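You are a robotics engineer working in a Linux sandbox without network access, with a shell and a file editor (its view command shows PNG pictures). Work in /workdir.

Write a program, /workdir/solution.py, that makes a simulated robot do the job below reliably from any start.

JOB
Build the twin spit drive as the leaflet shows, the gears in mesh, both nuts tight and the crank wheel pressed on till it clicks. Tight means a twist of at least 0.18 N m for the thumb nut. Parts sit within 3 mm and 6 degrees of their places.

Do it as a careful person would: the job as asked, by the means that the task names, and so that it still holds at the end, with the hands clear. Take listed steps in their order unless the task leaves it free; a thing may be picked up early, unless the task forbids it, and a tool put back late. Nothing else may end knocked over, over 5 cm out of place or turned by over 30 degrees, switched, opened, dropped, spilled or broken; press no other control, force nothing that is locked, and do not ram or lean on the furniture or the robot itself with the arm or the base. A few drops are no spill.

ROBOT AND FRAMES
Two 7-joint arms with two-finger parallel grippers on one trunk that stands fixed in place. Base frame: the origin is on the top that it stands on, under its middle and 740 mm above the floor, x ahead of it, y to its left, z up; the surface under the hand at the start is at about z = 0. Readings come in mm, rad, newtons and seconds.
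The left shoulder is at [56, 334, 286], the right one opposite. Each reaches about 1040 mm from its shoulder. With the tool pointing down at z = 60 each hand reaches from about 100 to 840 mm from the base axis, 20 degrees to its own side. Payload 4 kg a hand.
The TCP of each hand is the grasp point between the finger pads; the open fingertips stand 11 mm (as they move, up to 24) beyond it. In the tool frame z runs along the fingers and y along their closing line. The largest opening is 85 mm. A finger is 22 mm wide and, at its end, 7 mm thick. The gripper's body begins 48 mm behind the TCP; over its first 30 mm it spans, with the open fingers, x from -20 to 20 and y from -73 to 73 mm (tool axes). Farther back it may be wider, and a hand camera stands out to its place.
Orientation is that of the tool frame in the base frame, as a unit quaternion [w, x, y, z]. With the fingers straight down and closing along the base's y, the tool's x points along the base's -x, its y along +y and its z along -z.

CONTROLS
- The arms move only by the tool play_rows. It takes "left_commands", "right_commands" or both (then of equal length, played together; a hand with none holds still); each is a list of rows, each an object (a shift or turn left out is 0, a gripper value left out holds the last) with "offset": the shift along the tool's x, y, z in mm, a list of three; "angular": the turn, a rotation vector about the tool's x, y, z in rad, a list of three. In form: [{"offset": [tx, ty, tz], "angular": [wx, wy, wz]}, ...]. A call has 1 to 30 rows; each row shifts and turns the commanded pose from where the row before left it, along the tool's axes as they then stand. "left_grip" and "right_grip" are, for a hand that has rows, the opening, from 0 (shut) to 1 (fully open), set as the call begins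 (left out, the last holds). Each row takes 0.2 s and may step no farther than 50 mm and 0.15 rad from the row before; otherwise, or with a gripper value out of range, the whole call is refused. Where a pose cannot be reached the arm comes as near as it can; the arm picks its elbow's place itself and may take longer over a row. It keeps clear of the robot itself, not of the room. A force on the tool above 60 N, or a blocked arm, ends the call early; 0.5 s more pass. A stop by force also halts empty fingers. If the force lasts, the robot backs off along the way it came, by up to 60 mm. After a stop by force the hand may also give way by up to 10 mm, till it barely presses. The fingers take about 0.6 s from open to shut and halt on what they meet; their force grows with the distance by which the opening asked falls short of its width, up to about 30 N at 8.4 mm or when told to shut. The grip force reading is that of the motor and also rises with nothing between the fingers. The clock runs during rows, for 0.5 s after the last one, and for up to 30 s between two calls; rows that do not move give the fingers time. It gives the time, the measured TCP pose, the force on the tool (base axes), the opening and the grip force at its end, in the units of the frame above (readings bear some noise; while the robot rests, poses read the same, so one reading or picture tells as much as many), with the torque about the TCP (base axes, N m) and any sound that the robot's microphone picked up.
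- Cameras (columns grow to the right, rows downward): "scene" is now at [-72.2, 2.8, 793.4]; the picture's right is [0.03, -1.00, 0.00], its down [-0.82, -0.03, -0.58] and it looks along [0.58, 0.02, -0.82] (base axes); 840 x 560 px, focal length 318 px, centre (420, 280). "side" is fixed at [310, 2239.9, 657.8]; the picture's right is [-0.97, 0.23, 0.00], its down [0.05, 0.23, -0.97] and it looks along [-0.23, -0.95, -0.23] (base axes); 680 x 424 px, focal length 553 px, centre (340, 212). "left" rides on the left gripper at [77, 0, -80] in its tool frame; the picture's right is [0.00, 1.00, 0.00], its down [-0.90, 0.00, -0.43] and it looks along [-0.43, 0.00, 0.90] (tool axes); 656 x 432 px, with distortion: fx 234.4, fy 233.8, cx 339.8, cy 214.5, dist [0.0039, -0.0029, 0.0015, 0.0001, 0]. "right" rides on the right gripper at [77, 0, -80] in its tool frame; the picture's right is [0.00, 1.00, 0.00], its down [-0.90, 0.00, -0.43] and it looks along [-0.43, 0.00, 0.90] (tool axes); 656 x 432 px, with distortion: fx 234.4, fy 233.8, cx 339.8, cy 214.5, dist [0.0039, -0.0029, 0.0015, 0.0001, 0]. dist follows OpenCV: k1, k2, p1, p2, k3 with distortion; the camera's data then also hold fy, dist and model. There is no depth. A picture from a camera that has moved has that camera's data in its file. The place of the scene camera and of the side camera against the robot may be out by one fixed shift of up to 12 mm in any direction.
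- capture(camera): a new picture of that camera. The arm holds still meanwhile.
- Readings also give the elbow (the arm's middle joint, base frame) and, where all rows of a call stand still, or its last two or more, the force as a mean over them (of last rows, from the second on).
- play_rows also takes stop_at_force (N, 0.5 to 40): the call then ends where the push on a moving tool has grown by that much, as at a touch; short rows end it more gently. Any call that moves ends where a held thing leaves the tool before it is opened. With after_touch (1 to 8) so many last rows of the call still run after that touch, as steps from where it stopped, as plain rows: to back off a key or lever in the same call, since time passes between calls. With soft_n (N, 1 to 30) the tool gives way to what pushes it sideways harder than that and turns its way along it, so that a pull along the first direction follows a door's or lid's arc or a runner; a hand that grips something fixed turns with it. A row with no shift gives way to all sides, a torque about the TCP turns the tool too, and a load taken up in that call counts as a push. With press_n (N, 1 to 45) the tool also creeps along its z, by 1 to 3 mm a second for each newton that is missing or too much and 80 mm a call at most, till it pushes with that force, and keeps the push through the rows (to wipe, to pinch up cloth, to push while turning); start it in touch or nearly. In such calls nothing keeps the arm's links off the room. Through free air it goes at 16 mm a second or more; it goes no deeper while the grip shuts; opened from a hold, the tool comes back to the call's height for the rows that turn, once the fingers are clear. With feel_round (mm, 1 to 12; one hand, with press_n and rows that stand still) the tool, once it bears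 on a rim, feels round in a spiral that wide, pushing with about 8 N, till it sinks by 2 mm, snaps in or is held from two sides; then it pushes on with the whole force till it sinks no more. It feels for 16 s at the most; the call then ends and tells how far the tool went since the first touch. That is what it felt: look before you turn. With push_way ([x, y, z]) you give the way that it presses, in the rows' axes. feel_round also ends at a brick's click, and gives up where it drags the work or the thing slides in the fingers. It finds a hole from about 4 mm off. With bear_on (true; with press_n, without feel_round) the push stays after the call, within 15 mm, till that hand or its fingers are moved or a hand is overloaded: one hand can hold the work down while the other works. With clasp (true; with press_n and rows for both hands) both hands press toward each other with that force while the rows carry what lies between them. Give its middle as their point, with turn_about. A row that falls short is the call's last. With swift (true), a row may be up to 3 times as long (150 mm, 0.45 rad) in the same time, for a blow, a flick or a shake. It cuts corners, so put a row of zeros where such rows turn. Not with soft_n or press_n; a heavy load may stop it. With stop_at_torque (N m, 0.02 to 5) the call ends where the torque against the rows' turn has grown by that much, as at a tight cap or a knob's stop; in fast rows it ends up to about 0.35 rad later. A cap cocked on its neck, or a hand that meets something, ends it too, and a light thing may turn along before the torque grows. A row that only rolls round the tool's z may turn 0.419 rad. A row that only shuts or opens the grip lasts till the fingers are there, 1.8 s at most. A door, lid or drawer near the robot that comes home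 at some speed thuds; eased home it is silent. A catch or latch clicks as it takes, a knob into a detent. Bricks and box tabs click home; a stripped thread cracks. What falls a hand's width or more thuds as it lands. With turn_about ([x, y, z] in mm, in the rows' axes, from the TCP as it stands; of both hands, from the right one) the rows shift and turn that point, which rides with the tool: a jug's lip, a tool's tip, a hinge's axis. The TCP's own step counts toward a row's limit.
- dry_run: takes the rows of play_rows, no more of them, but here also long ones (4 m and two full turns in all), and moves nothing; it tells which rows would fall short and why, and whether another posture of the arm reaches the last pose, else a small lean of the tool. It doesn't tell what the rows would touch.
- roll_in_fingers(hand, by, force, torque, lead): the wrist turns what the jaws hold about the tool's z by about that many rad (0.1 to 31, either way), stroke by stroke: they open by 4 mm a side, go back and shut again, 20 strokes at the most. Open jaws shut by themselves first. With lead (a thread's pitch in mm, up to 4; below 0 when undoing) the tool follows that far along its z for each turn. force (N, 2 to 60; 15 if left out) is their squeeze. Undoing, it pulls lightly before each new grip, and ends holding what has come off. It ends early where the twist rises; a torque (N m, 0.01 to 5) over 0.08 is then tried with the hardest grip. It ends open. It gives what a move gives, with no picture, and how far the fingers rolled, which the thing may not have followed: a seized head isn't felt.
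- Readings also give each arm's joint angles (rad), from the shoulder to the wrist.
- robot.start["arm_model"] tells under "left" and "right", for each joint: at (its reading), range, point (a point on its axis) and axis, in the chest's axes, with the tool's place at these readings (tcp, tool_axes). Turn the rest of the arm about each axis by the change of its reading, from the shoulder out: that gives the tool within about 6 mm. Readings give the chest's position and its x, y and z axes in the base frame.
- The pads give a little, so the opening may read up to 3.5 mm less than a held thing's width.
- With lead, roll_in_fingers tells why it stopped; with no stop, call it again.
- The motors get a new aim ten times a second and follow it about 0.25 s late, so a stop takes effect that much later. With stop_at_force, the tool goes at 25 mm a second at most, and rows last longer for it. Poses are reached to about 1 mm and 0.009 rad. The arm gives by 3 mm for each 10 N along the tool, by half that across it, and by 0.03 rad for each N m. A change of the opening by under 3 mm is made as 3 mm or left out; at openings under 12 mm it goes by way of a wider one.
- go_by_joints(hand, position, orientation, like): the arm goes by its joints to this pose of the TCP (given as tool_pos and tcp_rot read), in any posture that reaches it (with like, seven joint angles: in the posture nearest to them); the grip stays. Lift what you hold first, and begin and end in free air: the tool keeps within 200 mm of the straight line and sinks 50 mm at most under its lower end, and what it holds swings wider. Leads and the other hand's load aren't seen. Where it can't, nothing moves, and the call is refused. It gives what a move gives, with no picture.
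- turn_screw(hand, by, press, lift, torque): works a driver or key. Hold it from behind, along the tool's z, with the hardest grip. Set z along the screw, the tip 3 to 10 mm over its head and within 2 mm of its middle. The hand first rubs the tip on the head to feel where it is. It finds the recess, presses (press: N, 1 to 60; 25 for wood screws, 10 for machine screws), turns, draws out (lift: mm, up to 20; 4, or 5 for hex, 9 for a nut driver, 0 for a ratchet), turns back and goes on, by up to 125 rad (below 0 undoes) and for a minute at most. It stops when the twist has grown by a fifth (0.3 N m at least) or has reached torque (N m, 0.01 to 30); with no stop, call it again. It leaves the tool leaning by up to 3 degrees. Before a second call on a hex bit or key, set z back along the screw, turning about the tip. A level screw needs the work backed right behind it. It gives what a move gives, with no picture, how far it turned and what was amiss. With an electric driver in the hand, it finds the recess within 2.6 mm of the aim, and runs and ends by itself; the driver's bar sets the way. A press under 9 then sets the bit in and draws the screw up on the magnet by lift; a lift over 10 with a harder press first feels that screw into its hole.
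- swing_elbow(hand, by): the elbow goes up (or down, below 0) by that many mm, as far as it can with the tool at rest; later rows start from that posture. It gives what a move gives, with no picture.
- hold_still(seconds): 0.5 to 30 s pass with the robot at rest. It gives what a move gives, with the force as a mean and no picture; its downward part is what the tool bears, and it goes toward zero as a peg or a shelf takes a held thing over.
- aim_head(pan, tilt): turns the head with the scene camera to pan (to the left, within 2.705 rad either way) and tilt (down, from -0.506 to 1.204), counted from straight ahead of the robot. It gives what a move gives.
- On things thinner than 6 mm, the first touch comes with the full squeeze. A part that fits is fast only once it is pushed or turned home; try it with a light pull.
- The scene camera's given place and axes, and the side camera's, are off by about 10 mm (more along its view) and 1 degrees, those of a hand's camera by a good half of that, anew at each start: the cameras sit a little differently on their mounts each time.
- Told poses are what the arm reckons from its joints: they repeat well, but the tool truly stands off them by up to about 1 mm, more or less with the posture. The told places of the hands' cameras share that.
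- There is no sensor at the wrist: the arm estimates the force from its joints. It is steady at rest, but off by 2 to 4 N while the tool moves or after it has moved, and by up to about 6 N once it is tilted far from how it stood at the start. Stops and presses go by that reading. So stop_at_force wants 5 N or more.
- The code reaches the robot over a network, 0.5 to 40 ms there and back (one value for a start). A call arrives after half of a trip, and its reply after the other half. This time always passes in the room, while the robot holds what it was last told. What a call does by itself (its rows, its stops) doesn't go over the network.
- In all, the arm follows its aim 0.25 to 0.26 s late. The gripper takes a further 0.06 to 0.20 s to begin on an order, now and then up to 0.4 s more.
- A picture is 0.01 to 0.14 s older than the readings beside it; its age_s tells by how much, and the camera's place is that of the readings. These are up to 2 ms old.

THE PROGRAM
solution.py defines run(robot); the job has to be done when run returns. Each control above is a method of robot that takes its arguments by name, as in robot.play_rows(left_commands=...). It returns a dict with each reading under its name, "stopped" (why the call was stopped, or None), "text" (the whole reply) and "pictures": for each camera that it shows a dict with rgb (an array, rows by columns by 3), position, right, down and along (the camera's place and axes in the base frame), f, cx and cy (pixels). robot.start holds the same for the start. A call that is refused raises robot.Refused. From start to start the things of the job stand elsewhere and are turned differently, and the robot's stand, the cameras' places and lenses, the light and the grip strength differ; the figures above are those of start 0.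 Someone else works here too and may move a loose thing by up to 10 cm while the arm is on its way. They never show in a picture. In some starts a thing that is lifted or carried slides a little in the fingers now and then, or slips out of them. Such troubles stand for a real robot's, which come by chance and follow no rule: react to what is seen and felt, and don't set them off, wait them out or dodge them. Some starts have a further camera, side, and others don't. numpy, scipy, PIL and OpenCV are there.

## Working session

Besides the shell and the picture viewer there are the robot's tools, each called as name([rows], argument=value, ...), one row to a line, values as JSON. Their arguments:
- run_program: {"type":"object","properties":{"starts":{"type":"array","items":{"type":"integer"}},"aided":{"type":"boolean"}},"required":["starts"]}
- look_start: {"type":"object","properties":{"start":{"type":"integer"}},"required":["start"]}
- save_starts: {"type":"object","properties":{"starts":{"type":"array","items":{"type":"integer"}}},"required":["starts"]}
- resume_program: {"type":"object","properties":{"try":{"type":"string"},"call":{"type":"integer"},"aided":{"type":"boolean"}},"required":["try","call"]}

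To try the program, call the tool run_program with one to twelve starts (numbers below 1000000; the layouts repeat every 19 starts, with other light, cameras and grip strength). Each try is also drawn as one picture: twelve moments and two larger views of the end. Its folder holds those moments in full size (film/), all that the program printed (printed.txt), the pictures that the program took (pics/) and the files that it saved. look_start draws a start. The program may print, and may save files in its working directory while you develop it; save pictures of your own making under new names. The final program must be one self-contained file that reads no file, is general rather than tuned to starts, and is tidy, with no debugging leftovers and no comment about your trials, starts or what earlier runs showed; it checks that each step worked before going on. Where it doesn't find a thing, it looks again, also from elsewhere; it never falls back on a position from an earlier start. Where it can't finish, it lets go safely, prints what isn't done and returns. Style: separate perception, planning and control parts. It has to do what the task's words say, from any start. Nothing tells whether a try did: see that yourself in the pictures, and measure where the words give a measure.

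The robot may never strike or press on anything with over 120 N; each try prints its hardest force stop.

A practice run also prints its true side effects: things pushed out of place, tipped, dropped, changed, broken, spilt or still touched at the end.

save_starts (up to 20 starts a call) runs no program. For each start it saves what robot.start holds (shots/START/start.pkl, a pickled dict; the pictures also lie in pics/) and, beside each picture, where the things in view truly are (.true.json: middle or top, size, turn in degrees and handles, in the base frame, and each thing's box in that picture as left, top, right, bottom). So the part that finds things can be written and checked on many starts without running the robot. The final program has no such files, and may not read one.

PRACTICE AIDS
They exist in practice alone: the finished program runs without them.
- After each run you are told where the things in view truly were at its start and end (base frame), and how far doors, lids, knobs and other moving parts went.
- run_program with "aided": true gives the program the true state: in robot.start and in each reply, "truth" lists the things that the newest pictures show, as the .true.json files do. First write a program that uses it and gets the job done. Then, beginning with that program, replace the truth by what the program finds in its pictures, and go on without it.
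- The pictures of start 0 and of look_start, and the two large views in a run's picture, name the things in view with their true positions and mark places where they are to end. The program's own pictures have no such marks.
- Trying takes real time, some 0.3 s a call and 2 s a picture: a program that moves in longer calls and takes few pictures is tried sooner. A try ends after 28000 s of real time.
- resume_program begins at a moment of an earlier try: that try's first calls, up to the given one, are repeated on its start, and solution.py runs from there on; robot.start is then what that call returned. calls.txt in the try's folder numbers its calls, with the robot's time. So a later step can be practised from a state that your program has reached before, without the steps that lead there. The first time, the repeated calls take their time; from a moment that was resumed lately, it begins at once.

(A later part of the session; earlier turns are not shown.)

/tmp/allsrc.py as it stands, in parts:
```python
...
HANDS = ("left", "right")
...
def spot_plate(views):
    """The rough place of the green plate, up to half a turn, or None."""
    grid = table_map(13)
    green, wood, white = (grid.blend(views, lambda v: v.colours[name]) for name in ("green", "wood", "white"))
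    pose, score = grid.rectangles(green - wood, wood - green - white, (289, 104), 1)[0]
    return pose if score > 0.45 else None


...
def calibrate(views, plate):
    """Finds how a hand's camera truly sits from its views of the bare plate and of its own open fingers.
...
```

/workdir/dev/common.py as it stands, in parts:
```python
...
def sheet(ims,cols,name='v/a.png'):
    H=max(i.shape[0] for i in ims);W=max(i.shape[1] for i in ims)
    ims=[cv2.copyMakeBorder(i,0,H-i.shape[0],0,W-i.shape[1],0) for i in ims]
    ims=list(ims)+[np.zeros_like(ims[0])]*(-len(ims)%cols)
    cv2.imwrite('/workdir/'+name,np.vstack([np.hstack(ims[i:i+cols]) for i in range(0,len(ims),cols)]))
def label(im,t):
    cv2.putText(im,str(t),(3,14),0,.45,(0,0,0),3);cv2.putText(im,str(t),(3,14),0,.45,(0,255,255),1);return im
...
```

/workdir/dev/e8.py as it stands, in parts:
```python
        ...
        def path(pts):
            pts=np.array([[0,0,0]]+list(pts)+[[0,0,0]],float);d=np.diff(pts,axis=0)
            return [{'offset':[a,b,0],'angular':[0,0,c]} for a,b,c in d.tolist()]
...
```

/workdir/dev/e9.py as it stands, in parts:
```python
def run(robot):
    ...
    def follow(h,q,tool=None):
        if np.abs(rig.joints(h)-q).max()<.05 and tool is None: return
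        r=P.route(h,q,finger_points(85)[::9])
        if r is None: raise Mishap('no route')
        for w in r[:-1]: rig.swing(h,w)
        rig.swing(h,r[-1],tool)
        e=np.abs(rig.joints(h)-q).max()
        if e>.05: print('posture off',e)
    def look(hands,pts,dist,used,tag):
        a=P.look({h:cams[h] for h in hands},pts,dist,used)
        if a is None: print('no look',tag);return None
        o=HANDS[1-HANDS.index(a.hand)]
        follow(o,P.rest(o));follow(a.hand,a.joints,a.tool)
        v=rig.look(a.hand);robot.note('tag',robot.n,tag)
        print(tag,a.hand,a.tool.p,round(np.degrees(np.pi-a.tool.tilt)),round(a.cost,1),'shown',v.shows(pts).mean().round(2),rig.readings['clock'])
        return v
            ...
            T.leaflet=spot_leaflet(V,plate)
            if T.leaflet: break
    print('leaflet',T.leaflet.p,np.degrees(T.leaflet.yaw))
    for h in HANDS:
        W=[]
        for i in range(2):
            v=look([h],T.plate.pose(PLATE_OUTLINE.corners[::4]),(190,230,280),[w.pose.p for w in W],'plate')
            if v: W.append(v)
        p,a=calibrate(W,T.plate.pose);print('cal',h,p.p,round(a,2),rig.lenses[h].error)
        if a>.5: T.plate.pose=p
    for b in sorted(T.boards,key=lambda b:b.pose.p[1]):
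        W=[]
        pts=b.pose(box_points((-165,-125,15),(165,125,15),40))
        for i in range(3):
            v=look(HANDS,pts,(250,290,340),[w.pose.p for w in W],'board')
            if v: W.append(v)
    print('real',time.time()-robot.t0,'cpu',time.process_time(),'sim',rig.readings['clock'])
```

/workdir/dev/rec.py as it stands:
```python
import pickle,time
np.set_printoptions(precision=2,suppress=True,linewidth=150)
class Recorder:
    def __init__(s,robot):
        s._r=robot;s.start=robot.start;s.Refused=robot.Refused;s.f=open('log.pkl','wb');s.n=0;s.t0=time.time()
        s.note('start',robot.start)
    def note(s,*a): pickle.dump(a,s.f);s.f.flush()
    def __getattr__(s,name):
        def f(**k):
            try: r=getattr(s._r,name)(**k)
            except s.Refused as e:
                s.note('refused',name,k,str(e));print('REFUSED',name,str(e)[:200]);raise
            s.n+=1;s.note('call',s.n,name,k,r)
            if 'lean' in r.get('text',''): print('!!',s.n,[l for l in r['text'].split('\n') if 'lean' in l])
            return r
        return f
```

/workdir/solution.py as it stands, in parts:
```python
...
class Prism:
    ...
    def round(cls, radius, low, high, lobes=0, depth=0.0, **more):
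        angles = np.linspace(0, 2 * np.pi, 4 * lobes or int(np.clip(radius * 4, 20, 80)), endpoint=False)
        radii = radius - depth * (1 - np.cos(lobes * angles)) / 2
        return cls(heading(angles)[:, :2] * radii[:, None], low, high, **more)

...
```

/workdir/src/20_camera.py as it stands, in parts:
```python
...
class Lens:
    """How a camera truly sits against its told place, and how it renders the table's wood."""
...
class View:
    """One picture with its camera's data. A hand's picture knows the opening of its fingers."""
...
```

run_program(starts=[0,1,3,5], aided=true)

```text
start 0: the program ran to its end; ended at 75 s after 28 calls; force stops 0; side effects: none; picture: runs/011_start0/film.png
truly, at the start (base frame, mm): spit drive plate middle [468.0, -11.0, 30.0], turned 153.0 degrees; spit gear middle [507.0, -431.0, 31.0], turned 54.0 degrees; idler gear middle [387.0, -394.0, 22.0], turned -124.0 degrees; drive gear middle [442.0, -201.0, 35.0], turned 113.0 degrees; idler gear middle [365.0, -286.0, 22.0], turned 129.0 degrees; spit gear middle [539.0, -212.0, 31.0], turned -178.0 degrees; spacer sleeve middle [460.0, 468.0, 9.0], turned -179.0 degrees; spacer sleeve middle [497.0, 351.0, 23.0], turned -144.0 degrees; bearing bridge middle [399.0, 312.0, 24.0], turned 94.0 degrees; thumb nut middle [528.0, 278.0, 18.0], turned -159.0 degrees; thumb nut middle [546.0, 362.0, 17.0], turned 159.0 degrees; crank wheel middle [550.0, 443.0, 25.0], turned 4.0 degrees; spit drive leaflet middle [181.0, 11.0, 133.0], turned 87.0 degrees; bridge board middle [457.0, 316.0, 10.0], turned 94.0 degrees; gear board middle [444.0, -306.0, 9.0], turned 83.0 degrees
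truly, at the end (base frame, mm): spit drive plate middle [468.0, -11.0, 30.0], turned 153.0 degrees; spit gear middle [507.0, -431.0, 31.0], turned 54.0 degrees; idler gear middle [387.0, -394.0, 22.0], turned -124.0 degrees; drive gear middle [442.0, -201.0, 35.0], turned 113.0 degrees; idler gear middle [365.0, -286.0, 22.0], turned 129.0 degrees; spit gear middle [539.0, -212.0, 31.0], turned -178.0 degrees; spacer sleeve middle [460.0, 468.0, 9.0], turned -179.0 degrees; spacer sleeve middle [497.0, 351.0, 23.0], turned -144.0 degrees; bearing bridge middle [399.0, 312.0, 24.0], turned 94.0 degrees; thumb nut middle [528.0, 278.0, 18.0], turned -159.0 degrees; thumb nut middle [546.0, 362.0, 17.0], turned 159.0 degrees; crank wheel middle [550.0, 443.0, 25.0], turned 4.0 degrees; bridge board middle [457.0, 316.0, 10.0], turned 94.0 degrees; green t-shirt middle [310.0, -633.0, 32.0], its own corners (two of the hem, then the upper outer ends) [[305.0, -554.0, 1.0], [314.0, -626.0, 1.0], [211.0, -682.0, 1.0], [386.0, -578.0, 1.0]], the middle of its top edge [287.0, -717.0, 5.0], 20% lying open; heater guard middle [355.0, 292.0, -170.0], turned 90.0 degrees; spit drive leaflet middle [181.0, 11.0, 133.0], turned 87.0 degrees
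leaflet [176.56  -0.13   0.  ] 86.41901378043237
posture off 0.05719873956108027
plate left [495.21  31.48 118.66] 0 1.3 shown 1.0 11.2
posture off 0.05719873956108027
plate left [459.34 -30.64 132.41] 34 2.4 shown 1.0 15.1
cal left [469.08 -10.6    0.  ] 0.67 [-6.12 -0.63 -4.03  0.    0.   -0.01]
posture off 0.07075263842747485
plate right [441.13 -59.8  118.66] 0 1.0 shown 1.0 25.1
posture off 0.07075263842747485
posture off 0.05456792599198277
plate right [481.81  10.66 130.95] 17 2.2 shown 1.0 36.0
cal right [468.25 -11.75   0.  ] 0.8 [ 1.75  0.96 -1.02 -0.01  0.01  0.  ]
posture off 0.07075263842747485
board right [ 381.21 -213.18  249.02] 17 2.2 shown 0.94 41.0
posture off 0.07075263842747485
board right [ 485.57 -440.73  249.33] 0 2.6 shown 0.94 45.6
posture off 0.07075263842747485
board right [ 565.73 -145.08  182.67] 34 3.2 shown 0.99 49.6
board left [416.83 320.   273.31] 0 1.2 shown 1.0 63.4
board left [369.26 162.83 203.82] 34 2.6 shown 1.0 71.6
board left [567.24 172.36 141.91] 34 2.7 shown 0.99 75.0
real 68.9225242137909 cpu 12.61239695 sim 75.0

start 1: the program ran to its end; ended at 53 s after 24 calls; force stops 0; side effects: none; picture: runs/011_start1/film.png
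truly, at the start (base frame, mm): spit drive plate middle [497.0, 196.0, 30.0], turned -162.0 degrees; spit gear middle [306.0, -207.0, 31.0], turned -14.0 degrees; idler gear middle [245.0, -24.0, 22.0], turned 167.0 degrees; drive gear middle [369.0, -102.0, 35.0], turned 44.0 degrees; idler gear middle [312.0, 25.0, 22.0], turned 79.0 degrees; spit gear middle [435.0, -37.0, 31.0], turned 44.0 degrees; spacer sleeve middle [749.0, 396.0, 23.0], turned 148.0 degrees; spacer sleeve middle [782.0, 273.0, 9.0], turned 135.0 degrees; bearing bridge middle [716.0, 446.0, 24.0], turned 44.0 degrees; thumb nut middle [772.0, 339.0, 17.0], turned 44.0 degrees; thumb nut middle [815.0, 362.0, 17.0], turned -100.0 degrees; crank wheel middle [866.0, 445.0, 27.0], turned -13.0 degrees; spit drive leaflet middle [364.0, 427.0, 133.0], turned 39.0 degrees; gear board middle [334.0, -66.0, 9.0], turned 44.0 degrees; bridge board middle [757.0, 405.0, 10.0], turned 44.0 degrees
truly, at the end (base frame, mm): spit drive plate middle [497.0, 196.0, 30.0], turned -162.0 degrees; spit gear middle [306.0, -207.0, 31.0], turned -14.0 degrees; idler gear middle [245.0, -24.0, 22.0], turned 167.0 degrees; drive gear middle [369.0, -102.0, 35.0], turned 44.0 degrees; idler gear middle [312.0, 25.0, 22.0], turned 79.0 degrees; spit gear middle [435.0, -37.0, 31.0], turned 44.0 degrees; spacer sleeve middle [749.0, 396.0, 23.0], turned 148.0 degrees; spacer sleeve middle [782.0, 273.0, 9.0], turned 135.0 degrees; bearing bridge middle [716.0, 446.0, 24.0], turned 44.0 degrees; thumb nut middle [772.0, 339.0, 17.0], turned 44.0 degrees; thumb nut middle [815.0, 362.0, 17.0], turned -100.0 degrees; crank wheel middle [866.0, 445.0, 27.0], turned -13.0 degrees; spit drive leaflet middle [364.0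, 427.0, 133.0], turned 39.0 degrees; bridge board middle [757.0, 405.0, 10.0], turned 44.0 degrees; plate board middle [576.0, 428.0, -177.0], turned 45.0 degrees; heater guard middle [670.0, 450.0, -170.0], turned 45.0 degrees
leaflet [385.   447.67   0.  ] 41.99999999999999
plate left [527.9  152.28 158.46] 0 1.2 shown 1.0 6.7
plate left [473.41  76.56 119.84] 17 2.6 shown 1.0 9.3
cal left [495.72 196.79   0.  ] 0.84 [ 1.32 -1.49 -6.64  0.01  0.01 -0.01]
plate right [393.41 203.33 142.24] 0 2.2 shown 1.0 19.2
plate right [491.09 204.26 167.8 ] 17 2.8 shown 1.0 22.3
cal right [497.5  196.39   0.  ] 0.72 [ 0.19 -0.57 -7.04  0.   -0.    0.01]
board right [307.61 -38.42 273.31] 0 1.9 shown 0.98 26.9
board right [278.81  84.97 109.3 ] 34 2.4 shown 0.98 31.2
board right [179.72 -25.19 225.4 ] 17 2.3 shown 0.98 34.0
board left [653.18 341.21 249.02] 17 2.4 shown 0.96 43.6
board left [718.96 544.64 179.87] 17 2.7 shown 0.96 49.0
board left [573.52 380.94 141.91] 34 3.6 shown 0.99 53.1
real 53.49851942062378 cpu 11.122434584 sim 53.1

start 3: the program ran to its end; ended at 103 s after 31 calls; force stops 0; side effects: none; picture: runs/011_start3/film.png
truly, at the start (base frame, mm): spit drive plate middle [438.0, -177.0, 30.0], turned -123.0 degrees; spit gear middle [-55.0, -189.0, 28.0], turned -63.0 degrees; idler gear middle [15.0, -87.0, 22.0], turned -130.0 degrees; drive gear middle [88.0, -210.0, 35.0], turned 0.0 degrees; idler gear middle [155.0, -55.0, 19.0], turned 143.0 degrees; spit gear middle [193.0, -253.0, 31.0], turned 38.0 degrees; spacer sleeve middle [751.0, -151.0, 23.0], turned -25.0 degrees; spacer sleeve middle [608.0, -237.0, 23.0], turned 4.0 degrees; bearing bridge middle [715.0, -100.0, 24.0], turned 0.0 degrees; thumb nut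 middle [705.0, -263.0, 9.0], turned 122.0 degrees; thumb nut middle [771.0, -245.0, 17.0], turned 145.0 degrees; crank wheel middle [838.0, -185.0, 27.0], turned 88.0 degrees; spit drive leaflet middle [425.0, 163.0, 133.0], turned -14.0 degrees; bridge board middle [715.0, -158.0, 10.0], turned 0.0 degrees
truly, at the end (base frame, mm): spit drive plate middle [438.0, -177.0, 30.0], turned -123.0 degrees; spit gear middle [-55.0, -189.0, 28.0], turned -63.0 degrees; idler gear middle [15.0, -87.0, 22.0], turned -130.0 degrees; drive gear middle [88.0, -210.0, 35.0], turned 0.0 degrees; idler gear middle [155.0, -55.0, 19.0], turned 143.0 degrees; spit gear middle [193.0, -253.0, 31.0], turned 38.0 degrees; spacer sleeve middle [751.0, -151.0, 23.0], turned -25.0 degrees; spacer sleeve middle [608.0, -237.0, 23.0], turned 4.0 degrees; bearing bridge middle [715.0, -100.0, 24.0], turned 0.0 degrees; thumb nut middle [705.0, -263.0, 9.0], turned 122.0 degrees; thumb nut middle [771.0, -245.0, 17.0], turned 145.0 degrees; crank wheel middle [838.0, -185.0, 27.0], turned 88.0 degrees; bridge board middle [715.0, -158.0, 10.0], turned 0.0 degrees; spit drive leaflet middle [425.0, 163.0, 133.0], turned -14.0 degrees; heater guard middle [692.0, -55.0, -170.0], turned 0.0 degrees; plate board middle [610.0, -5.0, -177.0], turned 0.0 degrees
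leaflet [424.37 154.79   0.  ] -14.716197243913534
posture off 0.05819505461605315
plate left [ 456.55 -193.01  130.95] 17 1.5 shown 1.0 7.4
plate left [ 386.08 -152.33  118.66] 0 2.1 shown 1.0 17.4
cal left [ 437.85 -178.06    0.  ] 0.74 [ 4.99 -0.09 -1.76 -0.01 -0.   -0.01]
posture off 0.09137279699205539
plate right [ 386.17 -147.66  118.66] 0 1.0 shown 1.0 28.9
posture off 0.09137279699205539
plate right [ 456.63 -188.35  130.95] 17 2.1 shown 1.0 39.1
cal right [ 437.86 -177.47    0.  ] 0.73 [ 2.18 -2.64  6.81 -0.    0.01  0.  ]
board left [ 215.73 -114.43  249.33] 0 2.1 shown 1.0 58.8
posture off 0.0769885770706831
board right [  90.   -124.9   274.53] 17 2.8 shown 1.0 74.0
board right [ 215.27 -157.51  198.59] 34 3.8 shown 0.88 77.0
board right [ 710.   -267.63  200.02] 17 2.2 shown 1.0 82.8
board left [584.27 -47.22 225.4 ] 17 2.6 shown 1.0 100.2
board left [710.    21.48 203.82] 34 3.2 shown 1.0 102.8
real 85.8466203212738 cpu 12.093591858 sim 102.8

start 5: the program ran to its end; ended at 79 s after 31 calls; force stops 0; side effects: none; picture: runs/011_start5/film.png
truly, at the start (base frame, mm): spit drive plate middle [407.0, 157.0, 30.0], turned 175.0 degrees; spit gear middle [859.0, 234.0, 27.0], turned 86.0 degrees; idler gear middle [835.0, 91.0, 22.0], turned -76.0 degrees; drive gear middle [764.0, 237.0, 35.0], turned -72.0 degrees; idler gear middle [626.0, 72.0, 22.0], turned 28.0 degrees; spit gear middle [647.0, 248.0, 31.0], turned 109.0 degrees; spacer sleeve middle [245.0, 166.0, 9.0], turned 91.0 degrees; spacer sleeve middle [42.0, 245.0, 23.0], turned -37.0 degrees; bearing bridge middle [85.0, 102.0, 24.0], turned 180.0 degrees; thumb nut middle [186.0, 239.0, 17.0], turned 67.0 degrees; thumb nut middle [22.0, 177.0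, 17.0], turned 90.0 degrees; crank wheel middle [-39.0, 180.0, 27.0], turned -152.0 degrees; spit drive leaflet middle [391.0, -172.0, 133.0], turned -173.0 degrees; bridge board middle [85.0, 160.0, 10.0], turned 180.0 degrees; gear board middle [712.0, 160.0, 9.0], turned 180.0 degrees
truly, at the end (base frame, mm): spit drive plate middle [407.0, 157.0, 30.0], turned 175.0 degrees; spit gear middle [859.0, 234.0, 27.0], turned 86.0 degrees; idler gear middle [835.0, 91.0, 22.0], turned -76.0 degrees; drive gear middle [764.0, 237.0, 35.0], turned -72.0 degrees; idler gear middle [626.0, 72.0, 22.0], turned 28.0 degrees; spit gear middle [647.0, 248.0, 31.0], turned 109.0 degrees; spacer sleeve middle [245.0, 166.0, 9.0], turned 91.0 degrees; spacer sleeve middle [42.0, 245.0, 23.0], turned -37.0 degrees; bearing bridge middle [85.0, 102.0, 24.0], turned 180.0 degrees; thumb nut middle [186.0, 239.0, 17.0], turned 67.0 degrees; thumb nut middle [22.0, 177.0, 17.0], turned 90.0 degrees; crank wheel middle [-39.0, 180.0, 27.0], turned -152.0 degrees; gear board middle [712.0, 160.0, 9.0], turned 180.0 degrees
leaflet [ 365.25 -177.4     0.  ] -172.68943582912414
posture off 0.08563326842067638
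plate left [405.17  97.08 118.66] 0 0.8 shown 1.0 10.2
posture off 0.08463326842067638
plate left [405.17 178.44 130.95] 17 2.2 shown 1.0 20.9
cal left [406.9  157.32   0.  ] 0.83 [ 0.73  0.94  9.91 -0.   -0.01 -0.  ]
plate right [407.1   99.43 118.66] 0 1.3 shown 1.0 32.1
posture off 0.06090542916152236
plate right [322.05  65.08 119.84] 17 2.4 shown 1.0 35.0
cal right [407.47 157.18   0.  ] 0.72 [ 3.5  -0.39  5.01  0.   -0.   -0.01]
board right [190.73  32.22 225.4 ] 17 1.6 shown 1.0 38.4
board left [234.92 270.73 182.67] 34 3.0 shown 0.99 51.0
posture off 0.10561816714231131
board left [102.39 123.42 273.31] 0 3.1 shown 0.89 56.0
posture off 0.08386160264388672
board right [579.27  42.22 225.4 ] 17 2.5 shown 1.0 67.8
board left [612.55 284.81 109.3 ] 34 2.3 shown 1.0 76.3
board left [705.   272.58 249.02] 17 3.0 shown 1.0 79.4
real 71.99985671043396 cpu 12.066705423 sim 79.4
```

```bash
cd /workdir/
cat > dev/logs.py <<'E'
from common import *
def records(d):
    f=open(os.path.join(d,'log.pkl'),'rb')
    while True:
        try: yield pickle.load(f)
        except EOFError: return
def load_survey(d):
    """views by tag, calibrated lenses, truth"""
    L={};views=[];truth=[];R={}
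    for r in records(d):
        if r[0]=='start':
            R.update(r[1]);L={c:Lens() for c in r[1]['pictures']};first={c:View(p,L[c],R.get(c+'_grip_width')) for c,p in r[1]['pictures'].items()};rep=r[1]
        elif r[0]=='call':
            rep=r[4];R.update(rep)
            if r[2]=='capture':
                c=r[3]['camera'];v=View(rep['pictures'][c],L[c],R.get(c+'_grip_width'));v.cam=c;v.n=r[1];v.tag='';views.append(v)
        elif r[0]=='tag': views[-1].tag=r[2]
        for t in rep.get('truth',[]):
            if not any(o['name']==t['name'] and o['centre']==t['centre'] for o in truth): truth.append(t)
    plate=spot_plate(list(first.values()))
    for h in HANDS:
        W=[v for v in views if v.tag=='plate' and v.cam==h]
        p,a=calibrate(W,plate)
        if a>.5: plate=p
    return first,views,plate,truth
E
cat > dev/s1.py <<'E'
from logs import *
ims=[]
for d in sys.argv[1:]:
    first,V,plate,T=load_survey(d)
    ims+=[label(v.rgb[...,::-1].copy(),d[5:]+' '+v.cam) for v in V if v.tag=='board']
sheet(ims,3)
E
python dev/s1.py runs/011_start0 runs/011_start3
```

```text
(no output)
```

View /workdir/v/a.png

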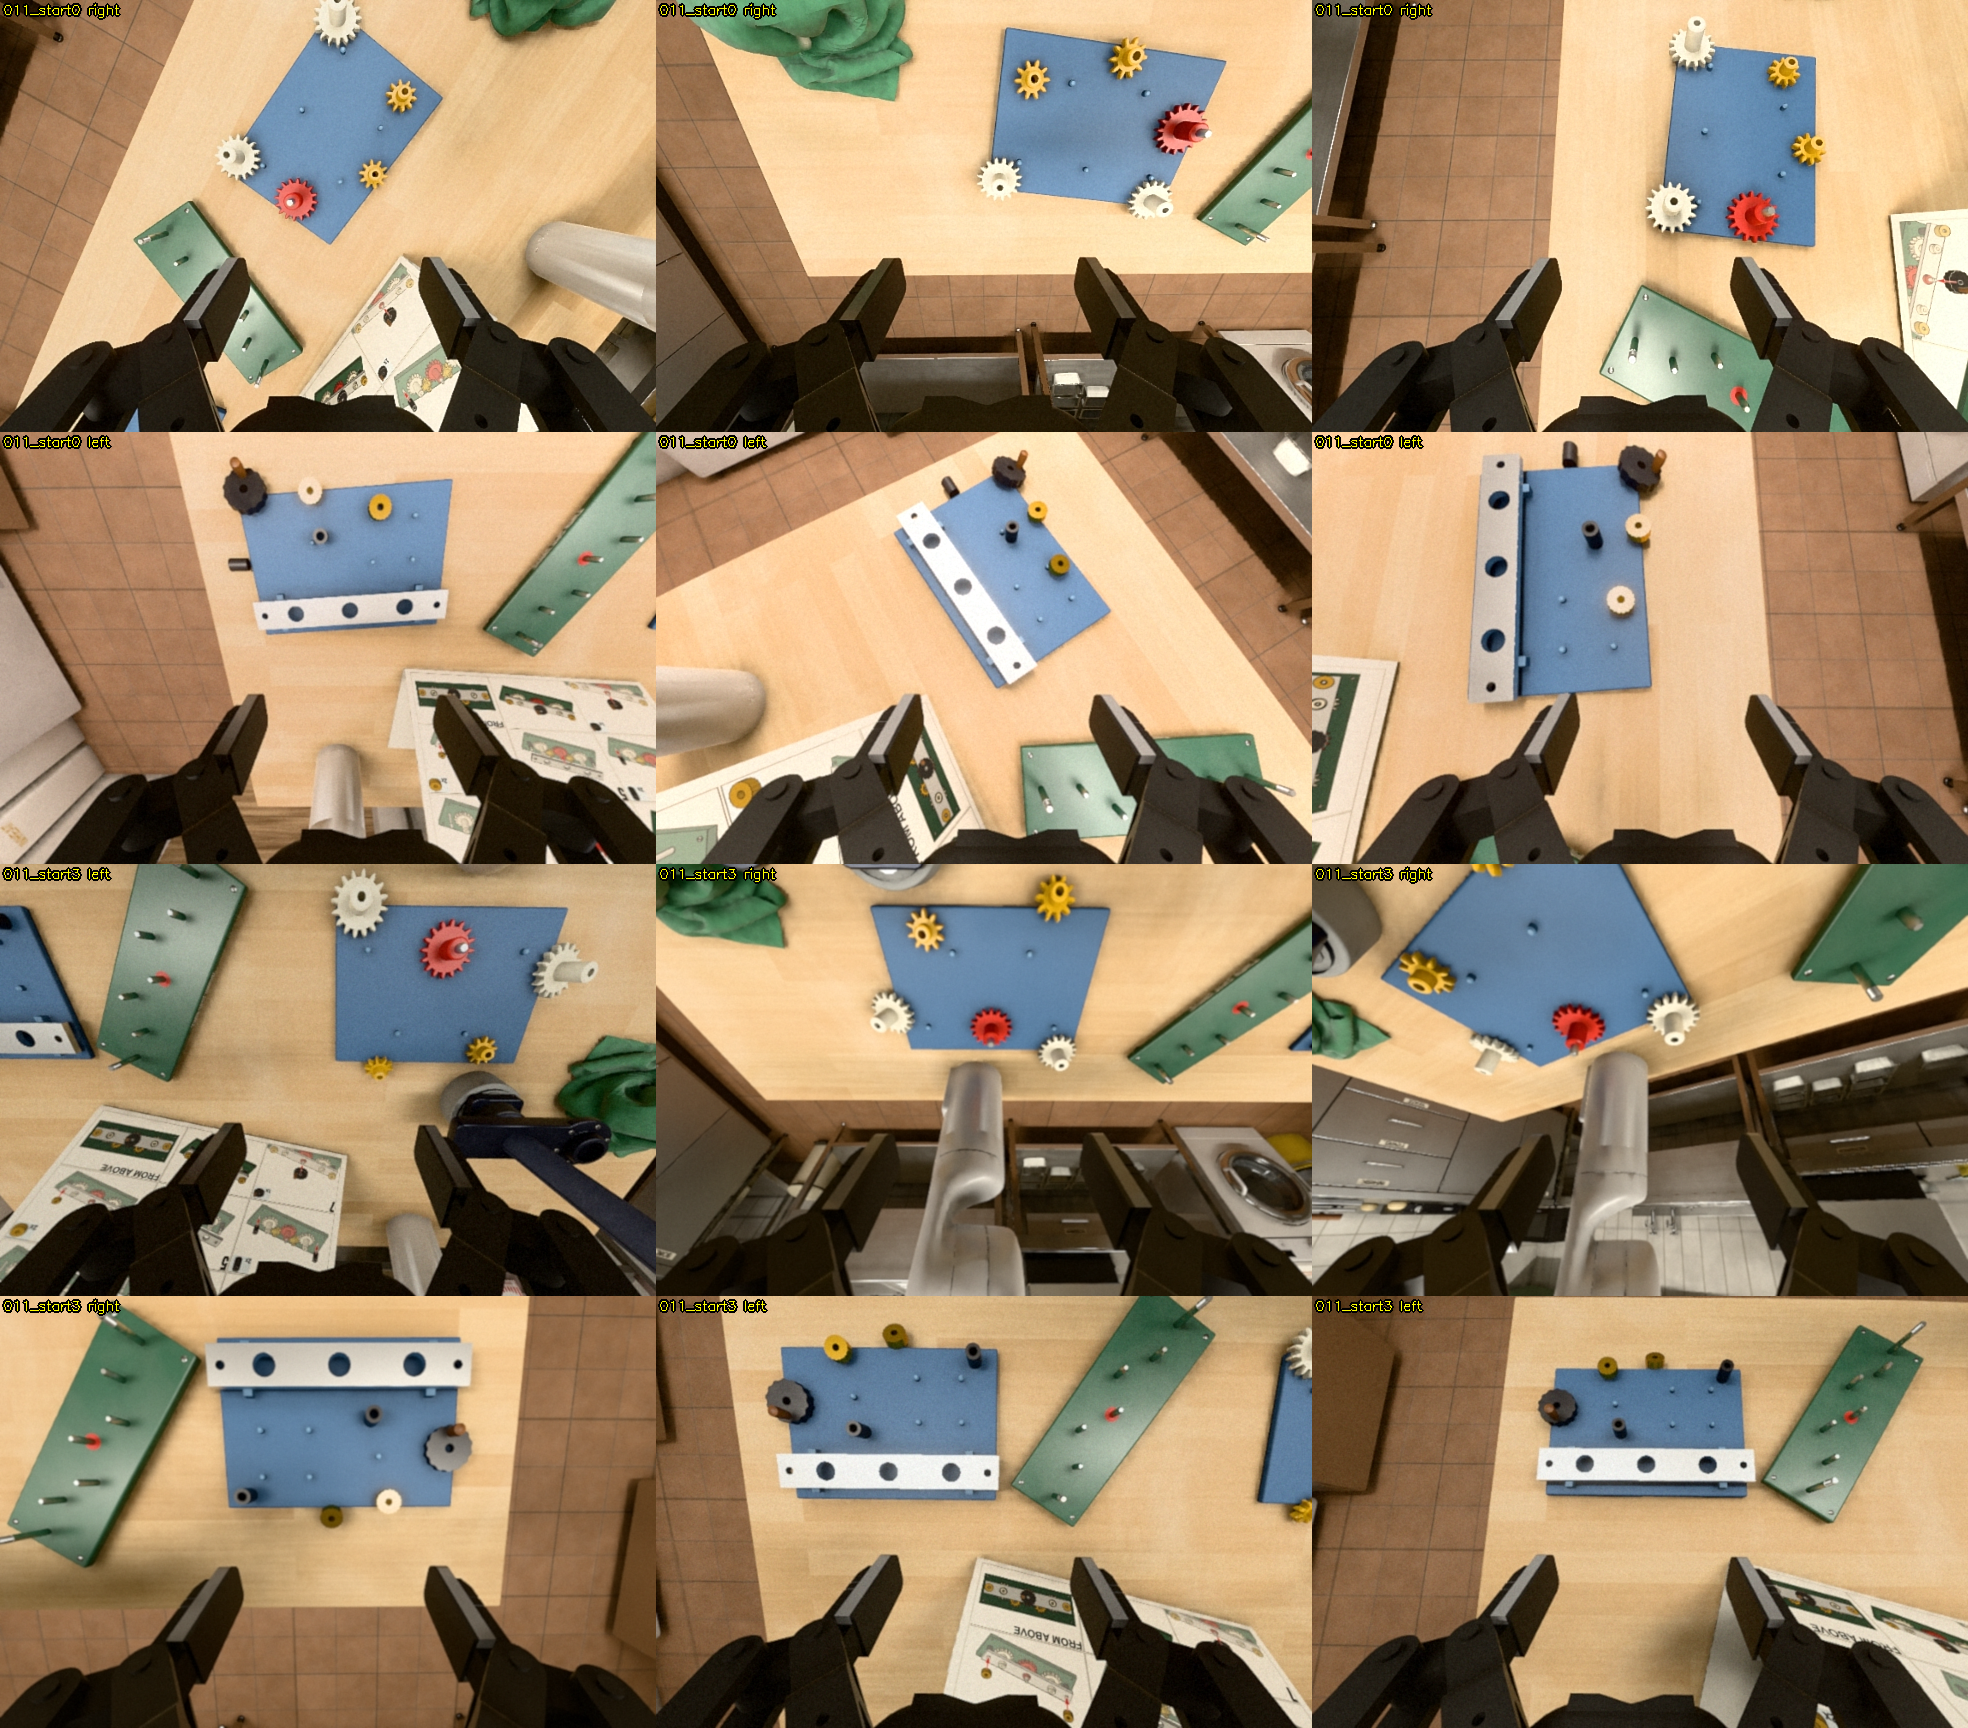

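```bash
cd /workdir/; python - <<'E'
s=open('dev/e9.py').read()
s=s.replace("        print(tag,a.hand","        if 0:print(tag,a.hand").replace("if e>.05: print","if e>.15: print").replace("print('cal',h,p.p,round(a,2),rig.lenses[h].error)","print('cal',h,round(a,2))").replace("-q).max()<.05 and","-q).max()<.2 and")
open('dev/e9.py','w').write(s)
E
cat src/*.py dev/rec.py dev/e9.py > solution.py
```

```text
(no output)
```

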